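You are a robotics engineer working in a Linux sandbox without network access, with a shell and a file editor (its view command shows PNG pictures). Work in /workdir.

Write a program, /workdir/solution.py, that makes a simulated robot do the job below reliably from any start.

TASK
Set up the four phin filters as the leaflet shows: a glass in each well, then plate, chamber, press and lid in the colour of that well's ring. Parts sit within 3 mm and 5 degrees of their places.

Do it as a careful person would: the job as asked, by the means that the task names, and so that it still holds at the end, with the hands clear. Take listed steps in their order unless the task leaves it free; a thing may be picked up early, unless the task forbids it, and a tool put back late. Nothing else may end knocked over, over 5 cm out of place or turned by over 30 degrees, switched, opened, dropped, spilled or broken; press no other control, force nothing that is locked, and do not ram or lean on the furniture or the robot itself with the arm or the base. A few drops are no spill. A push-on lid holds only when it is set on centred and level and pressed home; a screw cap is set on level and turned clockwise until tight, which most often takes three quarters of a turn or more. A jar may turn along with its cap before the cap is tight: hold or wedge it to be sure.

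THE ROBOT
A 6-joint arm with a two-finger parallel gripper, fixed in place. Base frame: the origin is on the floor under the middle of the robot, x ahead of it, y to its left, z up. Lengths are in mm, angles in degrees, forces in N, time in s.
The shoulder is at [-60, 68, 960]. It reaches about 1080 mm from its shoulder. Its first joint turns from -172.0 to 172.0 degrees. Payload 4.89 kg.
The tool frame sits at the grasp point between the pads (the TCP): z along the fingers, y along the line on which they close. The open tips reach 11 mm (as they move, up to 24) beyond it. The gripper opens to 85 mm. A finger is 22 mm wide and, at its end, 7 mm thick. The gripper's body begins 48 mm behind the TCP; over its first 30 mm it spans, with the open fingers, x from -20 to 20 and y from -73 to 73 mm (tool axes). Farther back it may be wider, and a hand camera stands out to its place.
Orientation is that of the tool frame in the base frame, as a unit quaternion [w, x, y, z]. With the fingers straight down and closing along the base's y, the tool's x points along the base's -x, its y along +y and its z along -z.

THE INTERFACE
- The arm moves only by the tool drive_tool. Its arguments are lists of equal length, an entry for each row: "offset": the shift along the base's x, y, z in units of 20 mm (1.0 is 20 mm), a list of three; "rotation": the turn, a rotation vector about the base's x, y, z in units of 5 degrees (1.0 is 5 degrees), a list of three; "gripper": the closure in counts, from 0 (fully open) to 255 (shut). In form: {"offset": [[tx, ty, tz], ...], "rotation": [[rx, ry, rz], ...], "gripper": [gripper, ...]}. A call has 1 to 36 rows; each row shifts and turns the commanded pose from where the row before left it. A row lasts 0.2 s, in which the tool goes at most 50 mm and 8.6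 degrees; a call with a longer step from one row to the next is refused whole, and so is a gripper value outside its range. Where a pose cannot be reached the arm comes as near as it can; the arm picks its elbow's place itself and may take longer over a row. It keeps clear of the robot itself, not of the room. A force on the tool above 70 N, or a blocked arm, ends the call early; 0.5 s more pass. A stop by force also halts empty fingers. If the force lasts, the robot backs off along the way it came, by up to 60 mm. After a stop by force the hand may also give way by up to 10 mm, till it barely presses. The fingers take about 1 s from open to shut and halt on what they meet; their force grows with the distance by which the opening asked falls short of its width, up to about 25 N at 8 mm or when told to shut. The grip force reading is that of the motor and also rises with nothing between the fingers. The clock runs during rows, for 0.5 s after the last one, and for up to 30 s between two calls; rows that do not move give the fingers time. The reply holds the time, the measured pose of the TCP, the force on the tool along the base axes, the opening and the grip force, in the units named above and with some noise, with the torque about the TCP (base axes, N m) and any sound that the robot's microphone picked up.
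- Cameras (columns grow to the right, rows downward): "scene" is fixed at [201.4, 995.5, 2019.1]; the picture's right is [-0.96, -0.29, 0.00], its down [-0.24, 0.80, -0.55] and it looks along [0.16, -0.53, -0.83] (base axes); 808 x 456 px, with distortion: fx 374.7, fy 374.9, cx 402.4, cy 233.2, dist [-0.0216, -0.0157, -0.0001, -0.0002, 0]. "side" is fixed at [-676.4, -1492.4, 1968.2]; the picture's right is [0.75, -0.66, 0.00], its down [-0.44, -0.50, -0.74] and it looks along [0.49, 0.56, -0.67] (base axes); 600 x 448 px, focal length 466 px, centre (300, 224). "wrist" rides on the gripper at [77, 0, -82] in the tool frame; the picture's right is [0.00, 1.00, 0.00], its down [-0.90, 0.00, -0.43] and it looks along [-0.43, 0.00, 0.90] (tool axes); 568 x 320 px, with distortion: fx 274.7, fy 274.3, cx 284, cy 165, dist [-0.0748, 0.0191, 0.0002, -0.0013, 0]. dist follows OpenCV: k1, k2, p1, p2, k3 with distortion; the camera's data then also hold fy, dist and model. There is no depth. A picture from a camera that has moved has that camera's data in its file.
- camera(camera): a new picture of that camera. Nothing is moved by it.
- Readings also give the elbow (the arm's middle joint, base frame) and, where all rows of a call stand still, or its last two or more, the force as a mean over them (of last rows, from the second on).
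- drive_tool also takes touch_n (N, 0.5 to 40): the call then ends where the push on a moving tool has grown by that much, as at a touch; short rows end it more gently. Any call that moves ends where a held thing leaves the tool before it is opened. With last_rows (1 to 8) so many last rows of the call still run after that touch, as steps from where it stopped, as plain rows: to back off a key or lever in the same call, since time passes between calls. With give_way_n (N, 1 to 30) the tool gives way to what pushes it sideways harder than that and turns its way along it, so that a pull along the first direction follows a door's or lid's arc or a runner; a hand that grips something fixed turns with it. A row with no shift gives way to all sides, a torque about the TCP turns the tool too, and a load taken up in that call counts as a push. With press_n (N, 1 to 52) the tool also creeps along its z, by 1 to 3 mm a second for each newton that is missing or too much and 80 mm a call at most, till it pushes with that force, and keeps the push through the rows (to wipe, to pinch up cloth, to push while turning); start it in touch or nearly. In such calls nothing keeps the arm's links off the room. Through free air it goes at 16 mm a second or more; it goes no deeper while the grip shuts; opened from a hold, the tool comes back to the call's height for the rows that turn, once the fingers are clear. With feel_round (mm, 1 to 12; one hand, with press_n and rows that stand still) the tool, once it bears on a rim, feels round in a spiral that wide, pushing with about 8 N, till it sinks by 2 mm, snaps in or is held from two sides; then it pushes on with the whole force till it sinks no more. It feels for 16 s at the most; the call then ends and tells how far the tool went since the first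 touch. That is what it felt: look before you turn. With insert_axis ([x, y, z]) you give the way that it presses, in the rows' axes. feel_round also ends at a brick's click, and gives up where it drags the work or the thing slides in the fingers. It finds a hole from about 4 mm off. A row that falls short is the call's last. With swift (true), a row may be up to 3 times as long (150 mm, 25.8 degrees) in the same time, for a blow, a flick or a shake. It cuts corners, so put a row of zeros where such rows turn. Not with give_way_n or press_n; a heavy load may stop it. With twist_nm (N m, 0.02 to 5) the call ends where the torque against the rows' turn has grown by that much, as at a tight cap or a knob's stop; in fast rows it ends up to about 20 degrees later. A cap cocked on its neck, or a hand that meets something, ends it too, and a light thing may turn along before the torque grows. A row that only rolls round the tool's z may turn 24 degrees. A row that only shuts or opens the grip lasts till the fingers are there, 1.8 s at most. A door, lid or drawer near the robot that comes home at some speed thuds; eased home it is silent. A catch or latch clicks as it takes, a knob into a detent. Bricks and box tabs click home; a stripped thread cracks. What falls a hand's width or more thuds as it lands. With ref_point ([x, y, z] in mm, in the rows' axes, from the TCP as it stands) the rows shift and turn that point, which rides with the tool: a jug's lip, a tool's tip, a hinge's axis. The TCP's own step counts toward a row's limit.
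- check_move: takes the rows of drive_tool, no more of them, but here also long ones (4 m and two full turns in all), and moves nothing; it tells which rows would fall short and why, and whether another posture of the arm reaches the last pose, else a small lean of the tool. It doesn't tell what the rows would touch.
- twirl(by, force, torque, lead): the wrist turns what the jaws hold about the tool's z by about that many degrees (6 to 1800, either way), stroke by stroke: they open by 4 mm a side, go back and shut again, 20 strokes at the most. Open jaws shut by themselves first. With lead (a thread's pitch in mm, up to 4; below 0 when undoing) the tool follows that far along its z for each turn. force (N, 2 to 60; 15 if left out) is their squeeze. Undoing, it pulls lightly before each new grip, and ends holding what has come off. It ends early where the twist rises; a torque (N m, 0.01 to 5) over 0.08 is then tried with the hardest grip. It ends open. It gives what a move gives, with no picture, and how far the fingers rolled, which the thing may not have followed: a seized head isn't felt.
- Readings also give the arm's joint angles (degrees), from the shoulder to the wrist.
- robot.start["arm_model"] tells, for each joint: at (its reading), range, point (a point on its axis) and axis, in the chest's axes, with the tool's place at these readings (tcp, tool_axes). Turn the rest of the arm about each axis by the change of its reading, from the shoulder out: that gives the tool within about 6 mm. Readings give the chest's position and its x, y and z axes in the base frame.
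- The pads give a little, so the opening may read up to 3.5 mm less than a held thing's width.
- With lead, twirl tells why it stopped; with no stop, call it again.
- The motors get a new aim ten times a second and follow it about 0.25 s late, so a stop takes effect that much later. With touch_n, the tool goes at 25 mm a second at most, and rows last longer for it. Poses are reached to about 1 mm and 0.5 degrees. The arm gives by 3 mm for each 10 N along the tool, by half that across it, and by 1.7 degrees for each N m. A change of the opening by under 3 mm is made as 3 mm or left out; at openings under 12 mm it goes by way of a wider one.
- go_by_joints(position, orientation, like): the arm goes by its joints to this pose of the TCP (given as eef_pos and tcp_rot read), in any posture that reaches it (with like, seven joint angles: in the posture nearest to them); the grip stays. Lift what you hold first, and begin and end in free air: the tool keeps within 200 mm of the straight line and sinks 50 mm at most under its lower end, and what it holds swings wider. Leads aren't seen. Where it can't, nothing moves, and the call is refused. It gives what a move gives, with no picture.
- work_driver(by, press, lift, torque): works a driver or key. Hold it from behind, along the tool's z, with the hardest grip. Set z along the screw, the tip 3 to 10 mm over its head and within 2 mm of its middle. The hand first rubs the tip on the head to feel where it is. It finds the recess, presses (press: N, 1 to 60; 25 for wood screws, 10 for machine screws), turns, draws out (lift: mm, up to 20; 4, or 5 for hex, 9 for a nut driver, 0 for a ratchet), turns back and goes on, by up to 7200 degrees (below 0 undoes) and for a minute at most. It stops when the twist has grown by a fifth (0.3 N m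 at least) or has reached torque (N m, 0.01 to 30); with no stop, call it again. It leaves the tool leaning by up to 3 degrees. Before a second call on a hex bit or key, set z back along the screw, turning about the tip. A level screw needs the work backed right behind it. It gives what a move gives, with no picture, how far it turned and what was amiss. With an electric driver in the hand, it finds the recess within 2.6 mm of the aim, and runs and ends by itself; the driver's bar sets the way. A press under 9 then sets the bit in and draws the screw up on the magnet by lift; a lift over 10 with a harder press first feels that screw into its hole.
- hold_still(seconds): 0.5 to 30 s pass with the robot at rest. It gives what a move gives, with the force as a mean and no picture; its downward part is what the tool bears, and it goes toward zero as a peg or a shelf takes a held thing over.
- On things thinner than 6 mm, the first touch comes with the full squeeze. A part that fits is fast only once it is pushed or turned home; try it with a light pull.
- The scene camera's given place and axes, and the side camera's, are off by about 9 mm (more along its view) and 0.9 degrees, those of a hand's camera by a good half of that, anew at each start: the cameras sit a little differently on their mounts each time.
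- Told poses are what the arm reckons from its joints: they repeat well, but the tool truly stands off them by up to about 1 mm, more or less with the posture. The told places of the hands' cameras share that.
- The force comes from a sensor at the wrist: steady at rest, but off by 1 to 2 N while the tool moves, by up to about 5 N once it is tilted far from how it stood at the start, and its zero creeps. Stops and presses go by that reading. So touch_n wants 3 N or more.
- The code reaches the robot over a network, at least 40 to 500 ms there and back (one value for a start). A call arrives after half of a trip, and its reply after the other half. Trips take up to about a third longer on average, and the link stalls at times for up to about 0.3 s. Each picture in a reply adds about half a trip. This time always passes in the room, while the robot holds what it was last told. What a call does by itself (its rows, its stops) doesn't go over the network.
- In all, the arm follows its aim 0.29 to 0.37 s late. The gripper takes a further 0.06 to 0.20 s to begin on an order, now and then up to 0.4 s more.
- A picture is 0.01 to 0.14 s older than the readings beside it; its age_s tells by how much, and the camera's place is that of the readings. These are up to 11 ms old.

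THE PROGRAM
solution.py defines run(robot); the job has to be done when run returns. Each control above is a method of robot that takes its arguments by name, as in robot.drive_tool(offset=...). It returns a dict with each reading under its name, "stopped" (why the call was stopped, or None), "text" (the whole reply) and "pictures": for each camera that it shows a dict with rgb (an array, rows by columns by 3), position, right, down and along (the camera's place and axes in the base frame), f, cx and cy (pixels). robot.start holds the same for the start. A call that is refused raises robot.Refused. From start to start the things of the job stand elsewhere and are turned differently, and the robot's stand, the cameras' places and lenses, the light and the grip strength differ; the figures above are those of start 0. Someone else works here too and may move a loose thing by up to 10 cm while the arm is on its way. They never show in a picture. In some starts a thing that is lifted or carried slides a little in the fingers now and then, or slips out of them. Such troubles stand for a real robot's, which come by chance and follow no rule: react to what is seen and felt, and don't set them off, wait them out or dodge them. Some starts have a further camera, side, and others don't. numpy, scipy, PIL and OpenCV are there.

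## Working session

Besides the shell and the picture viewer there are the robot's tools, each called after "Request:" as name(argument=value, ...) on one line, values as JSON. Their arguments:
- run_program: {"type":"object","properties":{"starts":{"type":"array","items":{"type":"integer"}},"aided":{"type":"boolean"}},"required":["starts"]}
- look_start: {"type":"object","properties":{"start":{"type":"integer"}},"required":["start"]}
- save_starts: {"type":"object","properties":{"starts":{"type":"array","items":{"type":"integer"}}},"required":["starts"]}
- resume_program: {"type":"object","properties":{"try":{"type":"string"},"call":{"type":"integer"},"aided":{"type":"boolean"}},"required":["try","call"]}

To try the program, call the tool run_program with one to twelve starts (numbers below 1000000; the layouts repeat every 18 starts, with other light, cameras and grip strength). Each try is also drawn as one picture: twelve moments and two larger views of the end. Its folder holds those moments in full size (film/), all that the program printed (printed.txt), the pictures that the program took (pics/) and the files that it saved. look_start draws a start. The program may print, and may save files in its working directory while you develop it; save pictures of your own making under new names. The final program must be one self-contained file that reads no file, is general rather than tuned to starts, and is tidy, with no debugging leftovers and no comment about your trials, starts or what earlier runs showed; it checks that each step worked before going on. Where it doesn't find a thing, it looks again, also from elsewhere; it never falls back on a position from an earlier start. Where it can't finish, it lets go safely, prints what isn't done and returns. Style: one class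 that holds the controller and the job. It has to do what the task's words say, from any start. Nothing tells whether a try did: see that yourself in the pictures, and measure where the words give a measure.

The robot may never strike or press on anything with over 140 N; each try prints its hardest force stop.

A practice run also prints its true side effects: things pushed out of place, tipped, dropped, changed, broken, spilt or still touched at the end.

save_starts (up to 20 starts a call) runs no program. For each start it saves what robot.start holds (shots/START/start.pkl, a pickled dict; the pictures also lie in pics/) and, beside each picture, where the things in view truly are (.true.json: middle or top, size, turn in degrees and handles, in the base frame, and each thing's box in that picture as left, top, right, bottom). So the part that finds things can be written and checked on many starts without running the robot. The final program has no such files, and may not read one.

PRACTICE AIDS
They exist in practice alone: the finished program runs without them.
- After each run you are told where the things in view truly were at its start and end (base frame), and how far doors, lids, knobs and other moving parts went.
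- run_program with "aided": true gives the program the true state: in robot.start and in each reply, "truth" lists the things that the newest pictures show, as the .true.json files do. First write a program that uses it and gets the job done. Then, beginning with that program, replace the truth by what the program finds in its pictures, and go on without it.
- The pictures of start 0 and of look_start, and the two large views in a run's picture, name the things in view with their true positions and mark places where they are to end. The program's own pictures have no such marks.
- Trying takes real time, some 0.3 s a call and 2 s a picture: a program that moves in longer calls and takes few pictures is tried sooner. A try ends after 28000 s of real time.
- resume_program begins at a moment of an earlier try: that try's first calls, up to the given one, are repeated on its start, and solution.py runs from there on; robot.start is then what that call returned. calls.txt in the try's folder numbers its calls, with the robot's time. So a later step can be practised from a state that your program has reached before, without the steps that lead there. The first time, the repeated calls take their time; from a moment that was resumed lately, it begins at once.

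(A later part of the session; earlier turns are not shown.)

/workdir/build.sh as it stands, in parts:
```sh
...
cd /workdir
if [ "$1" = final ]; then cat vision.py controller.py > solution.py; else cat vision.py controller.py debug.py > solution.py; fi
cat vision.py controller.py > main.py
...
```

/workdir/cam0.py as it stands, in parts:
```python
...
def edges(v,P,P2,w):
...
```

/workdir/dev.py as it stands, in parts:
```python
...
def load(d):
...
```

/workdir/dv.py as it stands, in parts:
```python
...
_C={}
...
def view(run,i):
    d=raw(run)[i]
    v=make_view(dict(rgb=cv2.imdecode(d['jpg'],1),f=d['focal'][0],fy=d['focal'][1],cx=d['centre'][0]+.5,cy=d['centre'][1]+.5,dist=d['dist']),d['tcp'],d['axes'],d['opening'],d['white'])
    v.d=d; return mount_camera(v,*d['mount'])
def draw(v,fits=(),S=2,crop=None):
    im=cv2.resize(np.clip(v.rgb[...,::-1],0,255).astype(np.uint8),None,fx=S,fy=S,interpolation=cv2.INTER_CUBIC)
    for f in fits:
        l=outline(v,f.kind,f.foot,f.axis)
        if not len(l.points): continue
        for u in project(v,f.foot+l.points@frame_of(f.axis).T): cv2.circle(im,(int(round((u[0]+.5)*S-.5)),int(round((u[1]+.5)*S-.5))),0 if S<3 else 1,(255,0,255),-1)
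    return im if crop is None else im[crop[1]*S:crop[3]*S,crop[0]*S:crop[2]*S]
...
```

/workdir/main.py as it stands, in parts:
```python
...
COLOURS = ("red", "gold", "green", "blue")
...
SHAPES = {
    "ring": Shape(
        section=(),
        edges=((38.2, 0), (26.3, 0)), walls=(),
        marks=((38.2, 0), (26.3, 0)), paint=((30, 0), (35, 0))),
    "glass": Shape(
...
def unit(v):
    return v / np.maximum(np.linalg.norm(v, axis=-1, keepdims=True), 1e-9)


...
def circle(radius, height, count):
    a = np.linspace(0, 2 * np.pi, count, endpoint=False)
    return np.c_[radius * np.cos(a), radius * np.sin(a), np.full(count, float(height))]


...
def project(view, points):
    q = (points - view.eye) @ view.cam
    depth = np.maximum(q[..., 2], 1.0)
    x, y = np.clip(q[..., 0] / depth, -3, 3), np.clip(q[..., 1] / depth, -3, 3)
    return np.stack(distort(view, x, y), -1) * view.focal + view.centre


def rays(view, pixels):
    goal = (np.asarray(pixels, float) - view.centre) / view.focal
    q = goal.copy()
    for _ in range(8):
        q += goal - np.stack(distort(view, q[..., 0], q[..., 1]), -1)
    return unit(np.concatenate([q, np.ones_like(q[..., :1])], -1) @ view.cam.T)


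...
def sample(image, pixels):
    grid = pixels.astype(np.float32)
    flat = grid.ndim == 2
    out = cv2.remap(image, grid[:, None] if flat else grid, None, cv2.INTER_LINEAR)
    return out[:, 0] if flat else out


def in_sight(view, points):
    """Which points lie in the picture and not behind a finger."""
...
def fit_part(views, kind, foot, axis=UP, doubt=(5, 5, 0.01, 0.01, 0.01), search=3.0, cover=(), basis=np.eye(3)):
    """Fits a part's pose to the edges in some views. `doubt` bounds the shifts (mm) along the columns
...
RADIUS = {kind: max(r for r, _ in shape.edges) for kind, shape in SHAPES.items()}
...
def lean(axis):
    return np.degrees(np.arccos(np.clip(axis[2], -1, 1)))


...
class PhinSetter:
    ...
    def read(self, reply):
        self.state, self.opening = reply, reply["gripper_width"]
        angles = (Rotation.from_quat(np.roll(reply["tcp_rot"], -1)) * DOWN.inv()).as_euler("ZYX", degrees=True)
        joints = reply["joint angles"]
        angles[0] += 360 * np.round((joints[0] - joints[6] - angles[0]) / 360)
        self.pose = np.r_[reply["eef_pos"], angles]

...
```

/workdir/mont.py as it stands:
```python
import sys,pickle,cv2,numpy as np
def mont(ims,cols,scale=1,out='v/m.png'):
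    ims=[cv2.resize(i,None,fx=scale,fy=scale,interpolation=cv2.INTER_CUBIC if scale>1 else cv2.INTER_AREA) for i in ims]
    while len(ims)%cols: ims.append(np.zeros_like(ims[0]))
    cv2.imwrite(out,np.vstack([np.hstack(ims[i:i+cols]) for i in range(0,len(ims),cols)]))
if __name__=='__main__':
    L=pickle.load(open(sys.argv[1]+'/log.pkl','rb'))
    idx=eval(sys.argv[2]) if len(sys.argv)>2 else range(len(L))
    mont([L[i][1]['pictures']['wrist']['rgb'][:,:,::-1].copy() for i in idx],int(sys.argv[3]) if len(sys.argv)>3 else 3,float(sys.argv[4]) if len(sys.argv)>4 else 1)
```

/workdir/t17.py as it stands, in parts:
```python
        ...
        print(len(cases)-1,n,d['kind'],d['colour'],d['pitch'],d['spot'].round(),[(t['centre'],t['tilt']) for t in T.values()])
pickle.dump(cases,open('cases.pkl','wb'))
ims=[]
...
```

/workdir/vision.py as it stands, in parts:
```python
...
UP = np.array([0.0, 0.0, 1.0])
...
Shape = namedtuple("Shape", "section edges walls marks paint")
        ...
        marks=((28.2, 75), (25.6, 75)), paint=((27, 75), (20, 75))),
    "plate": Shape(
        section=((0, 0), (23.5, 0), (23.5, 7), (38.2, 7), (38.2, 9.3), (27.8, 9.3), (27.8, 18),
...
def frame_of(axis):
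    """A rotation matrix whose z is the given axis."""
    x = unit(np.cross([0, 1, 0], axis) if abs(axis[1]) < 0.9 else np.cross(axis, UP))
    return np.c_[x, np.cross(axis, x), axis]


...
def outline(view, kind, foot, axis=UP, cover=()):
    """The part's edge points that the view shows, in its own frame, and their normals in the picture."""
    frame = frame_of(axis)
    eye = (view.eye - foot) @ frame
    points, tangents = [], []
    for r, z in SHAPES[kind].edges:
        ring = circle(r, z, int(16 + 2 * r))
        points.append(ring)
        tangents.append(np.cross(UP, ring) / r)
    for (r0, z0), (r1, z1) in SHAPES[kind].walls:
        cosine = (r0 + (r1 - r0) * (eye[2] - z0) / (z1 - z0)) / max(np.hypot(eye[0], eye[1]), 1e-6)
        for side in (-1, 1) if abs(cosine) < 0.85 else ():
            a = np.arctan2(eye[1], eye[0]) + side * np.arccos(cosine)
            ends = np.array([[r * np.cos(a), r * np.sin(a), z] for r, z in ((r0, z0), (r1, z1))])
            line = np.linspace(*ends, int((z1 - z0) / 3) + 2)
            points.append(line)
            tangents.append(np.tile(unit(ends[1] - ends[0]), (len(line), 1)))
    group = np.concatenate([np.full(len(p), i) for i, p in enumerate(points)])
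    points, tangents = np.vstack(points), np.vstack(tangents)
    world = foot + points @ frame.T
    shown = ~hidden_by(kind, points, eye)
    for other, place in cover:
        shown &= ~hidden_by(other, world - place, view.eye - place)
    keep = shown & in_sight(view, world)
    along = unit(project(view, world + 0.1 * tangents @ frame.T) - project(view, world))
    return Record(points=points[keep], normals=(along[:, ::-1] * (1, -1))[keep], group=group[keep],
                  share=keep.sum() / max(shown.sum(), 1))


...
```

View /workdir/v/m.png

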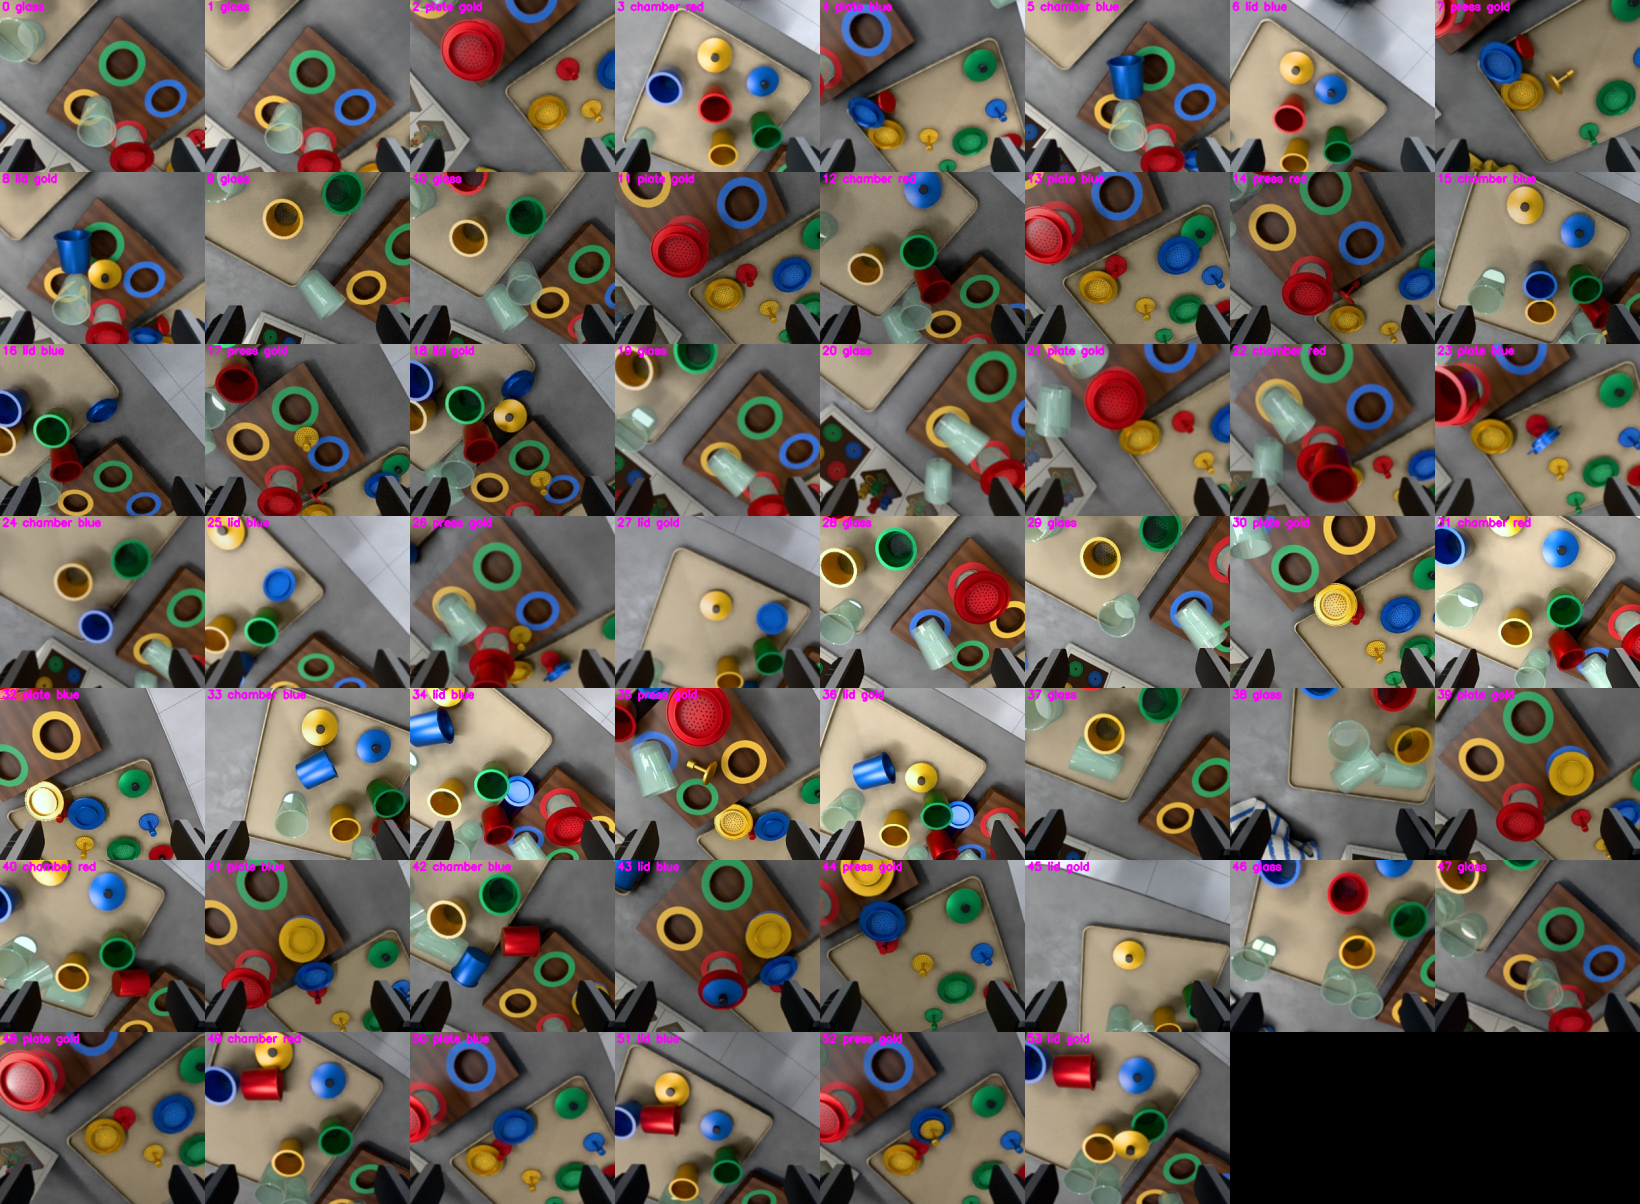

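```bash
cd /workdir && cat > stray.py <<'E'
from main import *
from scipy import ndimage

HEIGHT = {kind: max(z for _, z in shape.edges + shape.section) for kind, shape in SHAPES.items()}
WAIST = dict(glass=45, plate=8, chamber=28, press=1.5, lid=5.5)


def evidence(view, colour):
    """For each pixel, how much its colour speaks for a part, and how strong an edge it has; 0 on the fingers."""
    own = view.pale if colour is None else view.classes[..., COLOURS.index(colour)]
    paint = np.maximum(own, 0.3 * view.classes.max(2)) - 0.5
    slope = np.sqrt(sum((g * g).sum(2) for g in view.gradient))
    pixels = np.stack(np.meshgrid(*map(np.arange, own.shape[::-1])), -1)
    free = in_sight(view, view.eye + 250 * rays(view, pixels))
    return cv2.GaussianBlur((np.dstack([paint, slope / (slope + 6)]) * free[..., None]).astype(np.float32), (0, 0), 1.0)


def find_strays(views, kind, colour, around, known, N=2400, lam=1.0, top=8):
    """Parts of a kind in any attitude near a place, found by their colour and edges in several views."""
    fields, chance = [evidence(v, colour) for v in views], np.random.default_rng(0)
    shape, waist = SHAPES[kind], WAIST[kind]
    rims = [circle(r, z - waist, 8 + int(r / 2)) for r, z in shape.edges[:2]]
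    skin = [circle(r, z - waist, 10) for wall in shape.walls[:1] for r, z in np.linspace(*wall, 3)]
    model, rim_count = np.vstack(rims + skin), sum(map(len, rims))

    def seen(points):
        return np.mean([sample(f, project(v, points)) for v, f in zip(views, fields)], 0)

    def score(centres, axes):
        x = unit(np.cross(axes, (0.6, 0.64, 0.48)))
        frames = np.stack([x, np.cross(axes, x), axes], 1)
        got = seen(centres[:, None] + model @ frames)
        return got[..., 0].mean(1) + lam * got[:, :rim_count, 1].mean(1)

    grid = around + np.mgrid[-220:221:6, -220:221:6, 0:180:6].reshape(3, -1, 30).transpose(1, 2, 0)
    hull = grid[seen(grid)[..., 0] > 0.24]
    for part in known:
        if part.kind == kind:
            hull = hull[np.linalg.norm(hull - part.foot - waist * part.axis, axis=1) > 22]
    if not len(hull): return []
    centres, axes = hull[chance.integers(len(hull), size=12 * N)], unit(chance.normal(size=(12 * N, 3)))
    for spread in np.geomspace(6, 1, 9):
        order = np.argsort(-score(centres, axes))
        centres, axes = centres[order], axes[order]
        cells = np.floor(np.c_[centres / 24, axes / 0.7])
        _, first = np.unique(cells, axis=0, return_index=True)
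        best = np.sort(first)[:N // 16]
        centres, axes = centres[best], axes[best]
        if spread > 1:
            noise = chance.normal(size=(2, 32, len(best), 3)) * spread * (np.arange(32) > 0)[:, None, None]
            centres, axes = (centres + noise[0]).reshape(-1, 3), unit(axes + noise[1] / 25).reshape(-1, 3)
    found, tried = [], []
    for centre, axis in zip(centres, axes):
        if len(tried) < 3 * top and all(np.linalg.norm(centre - c) + 30 * np.linalg.norm(axis - a) > 12 for c, a in tried):
            tried.append((centre, axis))
            found.append(fit_part(views, kind, centre - waist * axis, axis, (5, 5, 5, 10, 10), 2.5))
            found[-1].rank=len(tried)
    return sorted(found, key=lambda p: -p.score)
E
cat > t18.py <<'E'
from dv import *
import dv,stray,sys
cases=pickle.load(open('cases.pkl','rb'))
sel=eval(sys.argv[1]); ims=[]
for k in sel:
    c=cases[k]; d=c['d']; dv._C['x']=c['raw']; V=[view('x',i) for i in range(4)]
    t0=time.time()
    F=stray.find_strays(V,d['kind'],d['colour'],d['spot'],[])
    K=[]
    for f in F:
        f.mid=f.foot+f.axis*HEIGHT[f.kind]/2
        if all(np.linalg.norm(f.mid-g.mid)>25 for g in K): K.append(f)
    def tr(f):
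        t=min(c['T'],key=lambda t:np.linalg.norm(t['centre']-f.mid)); return 'e%.0f/%.0f'%(np.linalg.norm(t['centre']-f.mid),lean(f.axis)-t['tilt'])
    print(k,d['kind'],'%.0fs'%(time.time()-t0),' | '.join('%.2f #%d t%.0f %s'%(f.score,f.rank,lean(f.axis),tr(f)) for f in K[:4]))
    im=draw(V[2],[f for f in K[:4] if f.score>.4],S=1)[10:310,110:460].copy(); cv2.putText(im,f"{k}",(3,15),0,.55,(255,0,255),2); ims.append(im)
mont(ims,5,0.9)
E
python3 t18.py "range(54)"
```

```text
0 glass 6s 0.73 #1 t1 e0/1 | 0.70 #2 t1 e1/1 | 0.36 #8 t33 e26/33 | 0.30 #23 t59 e34/59
1 glass 6s 0.74 #1 t1 e1/1 | 0.59 #11 t179 e75/179 | 0.29 #5 t99 e34/99 | 0.27 #4 t111 e30/111
2 plate 5s 0.67 #6 t176 e1/176
3 chamber 6s 0.81 #1 t0 e0/0 | 0.36 #16 t46 e26/46 | 0.35 #2 t176 e53/176 | 0.28 #9 t129 e33/129
4 plate 5s 0.70 #1 t18 e1/-1 | 0.34 #23 t92 e41/73
5 chamber 6s 0.67 #2 t88 e0/0 | 0.23 #22 t11 e27/-77 | 0.22 #21 t84 e31/-4
6 lid 5s 0.46 #2 t177 e10/177 | 0.18 #6 t100 e42/100
7 press 5s 0.41 #11 t80 e78/-30 | 0.40 #2 t180 e91/70 | 0.38 #4 t178 e68/68 | 0.35 #1 t177 e76/67
8 lid 5s 0.31 #11 t140 e27/140 | 0.29 #22 t54 e12/54 | 0.22 #20 t90 e22/90
9 glass 5s 0.61 #1 t48 e1/-1 | 0.33 #22 t92 e30/43 | 0.26 #8 t20 e43/-29 | 0.25 #21 t122 e25/73
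10 glass 5s 0.79 #1 t1 e1/1 | 0.38 #9 t41 e6/-8 | 0.34 #2 t88 e29/39 | 0.30 #16 t91 e27/91
11 plate 5s 0.50 #13 t141 e4/141
12 chamber 6s 0.77 #1 t23 e1/-0 | 0.33 #3 t152 e55/129 | 0.28 #24 t132 e28/109 | 0.24 #19 t54 e29/31
13 plate 6s 0.75 #3 t4 e1/0 | 0.29 #15 t83 e26/79
14 press 5s 0.36 #20 t79 e100/-43 | 0.30 #16 t14 e82/-108 | 0.22 #19 t134 e87/12
15 chamber 6s 0.85 #1 t0 e1/0 | 0.40 #3 t178 e53/178 | 0.38 #5 t3 e113/3 | 0.36 #9 t47 e26/47
16 lid 4s 0.75 #1 t135 e0/-1 | 0.26 #18 t137 e142/1 | 0.24 #10 t100 e144/-36
17 press 4s 0.80 #2 t0 e1/0 | 0.77 #1 t179 e36/179
18 lid 4s 0.34 #5 t81 e147/71 | 0.28 #20 t102 e129/92 | 0.28 #4 t65 e16/55 | 0.23 #18 t88 e14/78
19 glass 6s 0.34 #22 t72 e21/11 | 0.31 #17 t112 e25/51 | 0.25 #8 t43 e18/-18 | 0.25 #19 t100 e47/39
20 glass 6s 0.49 #1 t88 e2/1 | 0.36 #14 t53 e6/-8 | 0.24 #4 t6 e44/-81 | 0.20 #20 t171 e30/84
21 plate 5s 0.68 #1 t12 e2/1
22 chamber 6s 0.78 #1 t0 e1/0 | 0.26 #23 t101 e98/101 | 0.24 #8 t131 e44/131 | 0.22 #7 t89 e68/89
23 plate 5s 0.58 #1 t68 e1/0 | 0.35 #10 t107 e28/39 | 0.15 #20 t81 e37/13
24 chamber 4s 0.74 #1 t14 e2/-1 | 0.37 #4 t164 e52/149 | 0.28 #19 t120 e28/105
25 lid 5s 0.75 #8 t143 e3/-0 | 0.26 #15 t113 e32/-30
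26 press 4s 0.65 #1 t0 e2/0 | 0.61 #6 t177 e39/177 | 0.30 #3 t18 e117/18 | 0.27 #11 t159 e126/159
27 lid 4s 0.43 #10 t179 e11/179 | 0.36 #7 t130 e35/130
28 glass 4s 0.37 #5 t104 e20/39 | 0.37 #12 t105 e26/40 | 0.32 #13 t88 e19/23 | 0.27 #17 t25 e32/-40
29 glass 4s 0.81 #1 t15 e0/-0 | 0.41 #4 t91 e26/26 | 0.35 #5 t116 e22/51 | 0.30 #15 t119 e53/54
30 plate 4s 0.58 #18 t42 e1/25 | 0.34 #14 t98 e32/81
31 chamber 4s 0.82 #1 t21 e1/-0 | 0.38 #17 t22 e129/1 | 0.34 #19 t147 e142/126 | 0.29 #4 t132 e127/111
32 plate 4s 0.72 #1 t173 e3/-7
33 chamber 4s 0.79 #3 t88 e0/0 | 0.21 #17 t44 e25/-44 | 0.17 #20 t120 e26/32
34 lid 4s 0.55 #11 t137 e4/-26 | 0.30 #2 t111 e172/-52
35 press 4s 0.48 #21 t158 e157/48 | 0.35 #7 t177 e142/67
36 lid 4s 0.32 #9 t135 e30/135 | 0.26 #19 t123 e108/123 | 0.24 #10 t87 e23/87 | 0.22 #24 t92 e103/92
37 glass 5s 0.50 #1 t86 e1/-1 | 0.38 #2 t67 e27/-20 | 0.36 #12 t108 e29/21 | 0.32 #3 t70 e27/-17
38 glass 5s 0.47 #1 t86 e1/-0 | 0.40 #3 t111 e31/25 | 0.37 #11 t67 e27/-19 | 0.29 #23 t121 e59/35
39 plate 5s 0.73 #2 t161 e3/-5
40 chamber 5s 0.81 #2 t104 e1/-1 | 0.22 #18 t44 e27/-61
41 plate 5s 0.73 #1 t15 e1/0 | 0.29 #20 t77 e25/62
42 chamber 6s 0.81 #2 t88 e1/0 | 0.30 #23 t124 e39/36 | 0.27 #20 t93 e25/5 | 0.23 #7 t70 e26/-18
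43 lid 6s 0.45 #18 t158 e129/148 | 0.32 #2 t124 e149/114
44 press 6s 0.82 #2 t177 e37/177 | 0.78 #1 t0 e1/0 | 0.47 #16 t170 e184/170 | 0.24 #23 t103 e187/103
45 lid 6s 0.45 #3 t179 e9/179 | 0.22 #11 t118 e36/118
46 glass 6s 0.72 #1 t1 e1/1 | 0.65 #2 t3 e1/1 | 0.33 #4 t43 e26/43 | 0.28 #14 t99 e39/97
47 glass 6s 0.67 #1 t1 e2/1 | 0.31 #7 t47 e23/45 | 0.31 #16 t46 e35/46 | 0.30 #23 t42 e48/40
48 plate 5s 0.59 #1 t16 e8/16
49 chamber 6s 0.38 #15 t93 e7/5 | 0.26 #3 t103 e24/15 | 0.25 #9 t65 e21/-23 | 0.15 #11 t73 e31/-15
50 plate 6s 0.69 #1 t12 e1/-0
51 lid 6s 0.47 #6 t179 e11/179 | 0.21 #16 t105 e42/105
52 press 5s 0.78 #1 t12 e1/0 | 0.71 #20 t170 e37/158 | 0.40 #6 t178 e127/166 | 0.37 #11 t40 e103/28
53 lid 5s 0.45 #3 t173 e10/164 | 0.22 #2 t80 e37/71 | 0.22 #15 t120 e52/111 | 0.20 #12 t83 e46/74
```

```bash
cd /workdir && cat > t19.py <<'E'
from dv import *
import dv,sys
cases=pickle.load(open('cases.pkl','rb'))
ims=[]
for k,j in eval(sys.argv[1]):
    c=cases[k]; dv._C['x']=c['raw']
    for i in range(4):
        v=view('x',i); u=project(v,np.array(c['T'][j]['centre'])).astype(int); u=np.clip(u,(65,55),(568-65,320-55))
        ims.append(draw(v,S=3,crop=(u[0]-65,u[1]-55,u[0]+65,u[1]+55)))
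mont(ims,4,1)
E
python3 t19.py "[(19,1),(28,2),(37,0),(20,0)]"
```

```text
(no output)
```

View /workdir/v/m.png

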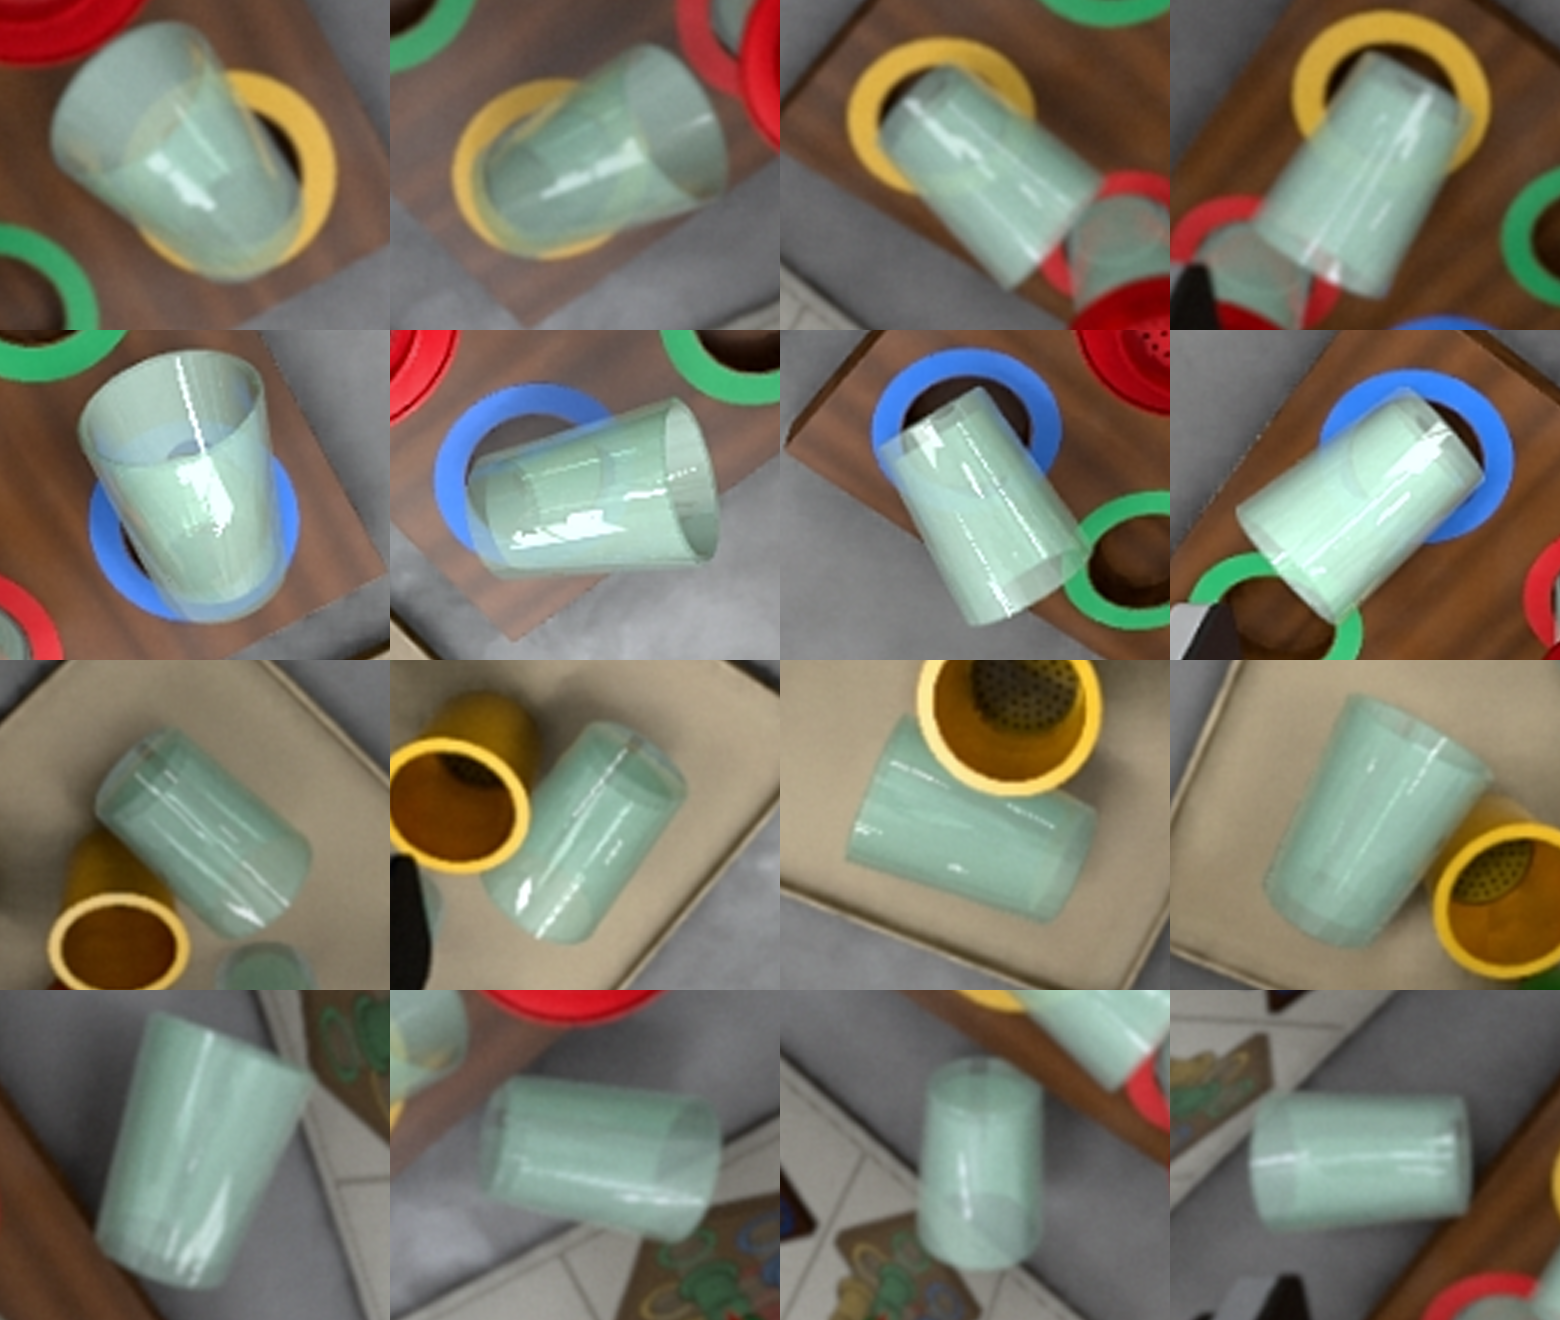

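```bash
cd /workdir && python3 - <<'E'
s=open('vision.py').read()
s=s.replace('''    "plate": Shape(''','''    "tipped glass": Shape(
        section=((0, 0), (24.4, 0), (28.4, 75), (26, 75), (22.5, 5), (0, 5)),
        edges=((28.4, 75), (24.3, 0)), walls=(((24.6, 4), (28.1, 72)),), marks=(), paint=()),
    "plate": Shape(''',1)
s=s.replace('''    frame = frame_of(axis)
    eye = (view.eye - foot) @ frame
''','''    kind = "tipped glass" if kind == "glass" and axis[2] < 0.87 else kind
    frame = frame_of(axis)
    eye = (view.eye - foot) @ frame
''',1)
open('vision.py','w').write(s)
E
cat vision.py controller.py > main.py
cat > stray.py <<'E'
from main import *

WAIST = dict(glass=45, plate=8, chamber=28, press=1.5, lid=5.5)
BODY = dict(glass=((28, 75), (26.4, 38), (24.4, 0)), plate=((38, 8), (27.8, 18), (23.5, 0)), chamber=((28, 54), (24.6, 27), (24, 0)),
            press=((21, 1.5), (2, 18), (6, 31), (6, 41)), lid=((29.3, 5.5), (18, 10), (21.5, 0)))


def evidence(view, colour):
    """For each pixel, how much its colour speaks for a part (-0.5 to 0.5); 0 on the fingers."""
    own = view.pale if colour is None else view.classes[..., COLOURS.index(colour)]
    pixels = np.stack(np.meshgrid(*map(np.arange, own.shape[::-1])), -1)
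    free = in_sight(view, view.eye + 250 * rays(view, pixels))
    return cv2.GaussianBlur((np.maximum(own, 0.3 * view.classes.max(2)) - 0.5) * free, (0, 0), 1.0)


def find_strays(views, kind, colour, around, known, lam=0.7, top=16):
    """Parts of a kind in any attitude near a place, found by their colour and edges in several views."""
    fields, chance = [evidence(v, colour) for v in views], np.random.default_rng(0)
    waist = WAIST[kind]
    model = np.vstack([circle(r, z - waist, 6 + int(r / 2)) for r, z in BODY[kind]])
    ways = circle(1, 0, 14)[:, :2]

    def score(centres, axes):
        x = unit(np.cross(axes, (0.6, 0.64, 0.48)))
        points = centres[:, None] + model @ np.stack([x, np.cross(axes, x), axes], 1)
        total = 0
        for view, field in zip(views, fields):
            pixels = project(view, points)
            border = np.take_along_axis(pixels, (pixels @ ways.T).argmax(1)[..., None], 1)
            contrast = sample(field, border - 2 * ways) - sample(field, border + 2 * ways)
            total = total + sample(field, pixels).mean(1) + lam * contrast.mean(1)
        return total

    grid = around + np.mgrid[-220:221:5, -220:221:5, 0:180:5].reshape(3, -1, 36).transpose(1, 2, 0)
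    hull = grid[np.mean([sample(f, project(v, grid)) for v, f in zip(views, fields)], 0) > 0.22]
    for part in known:
        if part.colour == colour:
            local = (hull - part.foot) @ frame_of(part.axis)
            hull = hull[(np.hypot(*local.T[:2]) > RADIUS[part.kind]) | (local[:, 2] < -15) | (local[:, 2] > HEIGHT[part.kind] + 3)]
    if not len(hull): return []
    centres, axes = hull[chance.integers(len(hull), size=30000)], unit(chance.normal(size=(30000, 3)))
    for spread in np.geomspace(6, 0.7, 9):
        order = np.argsort(-score(centres, axes))
        _, first = np.unique(np.floor(np.c_[centres / 24, axes / 0.7][order]), axis=0, return_index=True)
        best = order[np.sort(first)[:150]]
        centres, axes = centres[best], axes[best]
        if spread > .7:
            noise = chance.normal(size=(2, 32, len(best), 3)) * spread * (np.arange(32) > 0)[:, None, None]
            centres, axes = (centres + noise[0]).reshape(-1, 3), unit(axes + noise[1] / 25).reshape(-1, 3)
    found, tried = [], []
    for centre, axis in zip(centres, axes):
        if len(tried) < top and all(np.linalg.norm(centre - c) + 30 * np.linalg.norm(axis - a) > 12 for c, a in tried):
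            tried.append((centre, axis))
            found.append(fit_part(views, kind, centre - waist * axis, axis, (5, 5, 5, 10, 10), 2.5))
            found[-1].rank=len(tried); found[-1].coarse=score((found[-1].foot+waist*found[-1].axis)[None],found[-1].axis[None])[0]/len(views)
    return sorted(found, key=lambda p: -p.score-p.coarse)
E
cat > t18.py <<'E'
from dv import *
import dv,stray,sys
cases=pickle.load(open('cases.pkl','rb'))
sel=eval(sys.argv[1]); ims=[]
for k in sel:
    c=cases[k]; d=c['d']; dv._C['x']=c['raw']; V=[view('x',i) for i in range(4)]
    t0=time.time()
    known={t['name']:Record(kind=t['name'].split()[-1],colour=t['name'].split()[0],axis=UP,foot=np.r_[t['centre'][:2],t['foot_top_z'][0]]) for r in c['raw'] for t in r['truth'] if t['tilt']==0 and len(t['name'].split())==3 and d['kind'] not in t['name']}
    known=list(known.values())+[Record(kind='ring',colour=cc,foot=w,axis=UP) for cc,w in V[0].d['wells'].items()]
    F=stray.find_strays(V,d['kind'],d['colour'],d['spot'],known)
    K=[]
    for f in F:
        f.mid=f.foot+f.axis*HEIGHT[f.kind]/2
        if all(np.linalg.norm(f.mid-g.mid)>25 for g in K): K.append(f)
    def tr(f):
        t=min(c['T'],key=lambda t:np.linalg.norm(t['centre']-f.mid)); return 'e%.0f/%.0f'%(np.linalg.norm(t['centre']-f.mid),lean(f.axis)-t['tilt'])
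    print(k,d['kind'],'%.0fs'%(time.time()-t0),' | '.join('%.2f %.2f #%d t%.0f %s'%(f.score,f.coarse,f.rank,lean(f.axis),tr(f)) for f in K[:3]),flush=True)
E
(python3 t18.py "range(0,27)" > o1.txt &  python3 t18.py "range(27,54)" > o2.txt; wait); cat o1.txt o2.txt
```

```text
0 glass 8s 0.71 0.66 #1 t1 e1/1 | 0.73 0.43 #4 t1 e0/1 | 0.33 0.39 #16 t143 e41/143
1 glass 9s 0.74 0.43 #1 t1 e1/1 | 0.32 0.31 #16 t31 e34/-57 | 0.36 0.14 #15 t140 e51/140
2 plate 12s 0.74 0.96 #2 t0 e1/0
3 chamber 12s 0.81 0.42 #5 t0 e0/0 | 0.24 0.26 #14 t41 e31/41
4 plate 12s 0.70 0.86 #1 t18 e1/-1
5 chamber 9s 0.63 0.50 #7 t89 e1/1
6 lid 9s 0.89 0.98 #2 t1 e1/1
7 press 7s 0.36 0.55 #12 t148 e77/38 | 0.33 0.57 #15 t105 e94/-5 | 0.32 0.57 #3 t137 e67/27
8 lid 8s 0.83 0.74 #1 t0 e2/0
9 glass 11s 0.67 0.86 #1 t48 e1/-1 | 0.74 0.53 #6 t1 e88/1 | 0.31 0.46 #11 t148 e39/99
10 glass 8s 0.63 0.85 #1 t49 e1/0 | 0.30 0.60 #8 t151 e31/102 | 0.24 0.56 #15 t120 e27/120
11 plate 10s 0.78 0.89 #1 t1 e1/1
12 chamber 8s 0.77 0.49 #1 t23 e1/-0
13 plate 9s 0.75 0.94 #2 t4 e1/0
14 press 8s 0.30 0.58 #9 t123 e119/1 | 0.26 0.58 #15 t98 e78/-24 | 0.27 0.57 #14 t89 e89/-33
15 chamber 10s 0.85 0.50 #2 t0 e0/0 | 0.42 0.46 #8 t166 e105/166 | 0.22 0.37 #15 t10 e27/10
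16 lid 7s 0.76 0.95 #1 t135 e0/-1 | 0.17 0.62 #10 t84 e150/-52
17 press 8s 0.80 0.55 #9 t0 e1/0 | 0.42 0.57 #6 t47 e197/47 | 0.38 0.44 #15 t134 e235/134
18 lid 9s 0.86 0.83 #1 t11 e1/1
19 glass 10s 0.62 0.70 #1 t1 e2/1 | 0.34 0.47 #12 t47 e11/-14
20 glass 7s 0.61 0.83 #1 t86 e2/-1 | 0.29 0.58 #7 t150 e26/63
21 plate 7s 0.68 0.88 #2 t11 e2/0
22 chamber 5s 0.28 0.53 #5 t156 e8/156 | 0.21 0.59 #1 t48 e40/48 | 0.18 0.61 #8 t82 e101/82
23 plate 7s 0.58 0.55 #1 t68 e1/0 | 0.18 0.34 #6 t96 e28/28
24 chamber 5s 0.74 0.68 #1 t14 e2/-1
25 lid 5s 0.75 0.89 #1 t143 e3/-0 | 0.22 0.58 #7 t144 e191/1 | 0.13 0.52 #13 t82 e205/-61
26 press 5s 0.65 0.68 #1 t0 e2/0 | 0.61 0.56 #4 t177 e38/177 | 0.22 0.50 #12 t59 e99/59
27 lid 8s 0.86 0.79 #1 t1 e0/1 | 0.28 0.62 #4 t125 e27/125
28 glass 9s 0.76 0.66 #6 t1 e1/1 | 0.73 0.54 #4 t65 e1/0 | 0.30 0.45 #11 t176 e27/111
29 glass 10s 0.81 0.89 #1 t15 e0/-0 | 0.78 0.53 #4 t0 e179/-15 | 0.35 0.46 #10 t49 e13/-16
30 plate 14s 0.74 0.74 #3 t17 e1/-0
31 chamber 10s 0.82 0.45 #3 t21 e1/-0 | 0.45 0.49 #5 t130 e136/109 | 0.30 0.46 #7 t133 e127/112
32 plate 12s 0.72 0.89 #1 t173 e3/-7
33 chamber 9s 0.79 0.59 #1 t88 e0/0
34 lid 7s 0.73 0.81 #4 t160 e1/-3
35 press 8s 0.65 0.82 #1 t111 e0/1 | 0.32 0.53 #7 t104 e150/-6 | 0.32 0.49 #12 t103 e125/-7
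36 lid 9s 0.89 0.67 #13 t1 e1/1 | 0.35 0.56 #16 t129 e113/129 | 0.29 0.58 #8 t129 e24/129
37 glass 9s 0.66 0.71 #1 t86 e1/-1 | 0.79 0.52 #2 t1 e89/1 | 0.30 0.45 #15 t39 e26/-48
38 glass 8s 0.77 0.64 #1 t0 e60/-86 | 0.56 0.58 #2 t87 e1/1 | 0.45 0.55 #11 t98 e3/11
39 plate 10s 0.73 0.77 #2 t161 e3/-5
40 chamber 9s 0.81 0.58 #9 t104 e1/-1
41 plate 10s 0.73 0.93 #2 t15 e1/0
42 chamber 8s 0.81 0.56 #1 t88 e1/0
43 lid 7s 0.48 0.66 #1 t172 e10/162 | 0.42 0.60 #3 t130 e150/120 | 0.33 0.61 #13 t129 e126/119
44 press 8s 0.82 0.95 #2 t178 e37/178 | 0.78 0.97 #1 t0 e1/0 | 0.26 0.66 #5 t115 e184/115
45 lid 9s 0.91 0.95 #1 t0 e2/0 | 0.28 0.68 #9 t119 e25/119
46 glass 9s 0.72 0.71 #1 t1 e1/1 | 0.65 0.72 #13 t3 e1/1 | 0.36 0.64 #6 t77 e29/77
47 glass 8s 0.67 0.62 #1 t0 e2/0 | 0.59 0.62 #6 t2 e2/0 | 0.21 0.60 #5 t121 e27/121
48 plate 8s 0.73 0.87 #2 t1 e1/1
49 chamber 5s 0.34 0.42 #2 t99 e13/11
50 plate 5s 0.69 0.93 #1 t12 e1/-0
51 lid 5s 0.90 0.95 #1 t0 e0/0
52 press 5s 0.78 0.74 #1 t12 e1/0 | 0.72 0.63 #2 t171 e37/159 | 0.35 0.60 #15 t154 e116/142
53 lid 5s 0.87 0.82 #1 t9 e1/0 | 0.34 0.66 #8 t13 e53/4 | 0.18 0.57 #16 t81 e45/72
```

```bash
cd /workdir && python3 - <<'E'
s=open('stray.py').read()
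i=s.index('    found, tried = [], []')
s=s[:i]+'''    found, tried = [], []
    for centre, axis in zip(centres, axes):
        if len(tried) < top and all(np.linalg.norm(centre - c) + 30 * np.linalg.norm(axis - a) > 12 for c, a in tried):
            tried.append((centre, axis))
            pivot = HEIGHT[kind] / 2 if kind in ("glass", "chamber") else waist
            foot = centre - waist * axis
            found += [fit_part(views, kind, f, a, (5, 5, 5, 10, 10), 2.5) for f, a in ((foot, axis), (foot + 2 * pivot * axis, -axis))]
    found = [fit_part(views, kind, p.foot, p.axis, (5, 5, 5, 10, 10), 5) for p in sorted(found, key=lambda p: -p.score)[:8]]
    found = [p for p in found if min(p.foot[2], p.foot[2] + HEIGHT[kind] * p.axis[2]) > around[2] - 8]
    for p in found: p.rank=0; p.coarse=score((p.foot+waist*p.axis)[None],p.axis[None])[0]/len(views)
    return sorted(found, key=lambda p: -p.score-.3*p.coarse)
'''
open('stray.py','w').write(s)
E
(python3 t18.py "range(0,27)" > o1.txt &  python3 t18.py "range(27,54)" > o2.txt; wait); cat o1.txt o2.txt | sed 's/ #0//g' | cut -c1-100
```

```text
0 glass 11s 0.71 0.66 t1 e1/1 | 0.74 0.43 t1 e0/1
1 glass 10s 0.74 0.42 t1 e1/1
2 plate 12s 0.74 0.96 t0 e1/0
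3 chamber 12s 0.81 0.42 t0 e0/0
4 plate 12s 0.70 0.86 t18 e1/-1
5 chamber 10s 0.67 0.50 t88 e0/0
6 lid 7s 0.89 0.98 t1 e1/1
7 press 8s 0.37 0.48 t109 e92/-1 | 0.33 0.56 t121 e68/11 | 0.30 0.37 t46 e85/-64
8 lid 10s 0.83 0.74 t0 e2/0
9 glass 10s 0.75 0.54 t1 e88/1 | 0.65 0.85 t49 e1/0
10 glass 8s 0.65 0.83 t48 e1/-1
11 plate 12s 0.78 0.89 t1 e1/1
12 chamber 10s 0.77 0.49 t23 e1/-0
13 plate 13s 0.75 0.94 t4 e1/0
14 press 9s 0.36 0.52 t90 e90/-32 | 0.32 0.56 t120 e107/-2 | 0.26 0.54 t93 e96/-29
15 chamber 12s 0.85 0.50 t0 e1/0
16 lid 10s 0.75 0.95 t135 e0/-1
17 press 8s 0.80 0.55 t0 e1/0 | 0.42 0.56 t49 e197/49
18 lid 8s 0.86 0.83 t11 e1/1
19 glass 10s 0.62 0.70 t1 e2/1 | 0.47 0.35 t126 e4/65
20 glass 9s 0.61 0.83 t86 e2/-1
21 plate 13s 0.68 0.88 t11 e2/0
22 chamber 11s 0.34 0.51 t158 e12/158 | 0.27 0.50 t130 e40/130 | 0.25 0.52 t112 e98/112
23 plate 14s 0.58 0.55 t68 e1/0
24 chamber 11s 0.74 0.68 t14 e2/-1
25 lid 10s 0.75 0.89 t143 e3/-0
26 press 8s 0.65 0.68 t1 e2/1
27 lid 8s 0.86 0.79 t1 e0/1
28 glass 9s 0.76 0.66 t1 e1/1 | 0.73 0.54 t65 e1/0
29 glass 12s 0.81 0.89 t15 e0/-0 | 0.78 0.53 t0 e179/-15
30 plate 12s 0.74 0.74 t17 e1/-0
31 chamber 9s 0.82 0.45 t21 e1/-0 | 0.44 0.48 t130 e138/109
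32 plate 11s 0.73 0.89 t173 e3/-7
33 chamber 10s 0.79 0.59 t88 e0/0
34 lid 9s 0.73 0.81 t160 e1/-3
35 press 9s 0.65 0.82 t111 e0/1 | 0.47 0.36 t69 e39/-41 | 0.35 0.33 t82 e132/-28
36 lid 10s 0.89 0.67 t0 e1/0 | 0.35 0.56 t129 e113/129
37 glass 7s 0.79 0.52 t1 e89/1 | 0.66 0.71 t86 e1/-1
38 glass 8s 0.77 0.63 t0 e60/-86 | 0.58 0.59 t87 e1/1 | 0.49 0.65 t88 e1/1
39 plate 11s 0.74 0.78 t162 e3/-4
40 chamber 10s 0.81 0.58 t104 e1/-1
41 plate 11s 0.73 0.93 t15 e1/0
42 chamber 11s 0.81 0.56 t88 e1/0
43 lid 11s 0.89 0.73 t10 e1/-0 | 0.42 0.69 t149 e148/139 | 0.33 0.61 t130 e126/120
44 press 8s 0.78 0.97 t0 e1/0
45 lid 8s 0.91 0.95 t0 e1/0
46 glass 11s 0.72 0.71 t1 e1/1 | 0.65 0.72 t3 e1/1
47 glass 9s 0.69 0.62 t0 e2/0 | 0.59 0.62 t2 e2/0
48 plate 11s 0.73 0.87 t1 e1/1
49 chamber 9s 0.50 0.28 t92 e2/4
50 plate 11s 0.69 0.93 t12 e1/-0
51 lid 8s 0.90 0.95 t0 e0/0
52 press 8s 0.78 0.74 t12 e1/0
53 lid 11s 0.87 0.82 t9 e1/0 | 0.53 0.64 t172 e54/163
```

```bash
cd /workdir && cat > t19.py <<'E'
from dv import *
import dv,sys,stray
cases=pickle.load(open('cases.pkl','rb'))
ims=[]
for k,col in ((19,None),(22,'red'),(28,None),(7,'gold')):
    c=cases[k]; dv._C['x']=c['raw']
    for i in (0,2):
        v=view('x',i); ims.append(draw(v,S=1)[:,90:480]); ims.append(np.dstack([((stray.evidence(v,col)+.5)*255).astype(np.uint8)]*3)[:,90:480])
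mont(ims,4,1)
E
python3 t19.py
```

```text
(no output)
```

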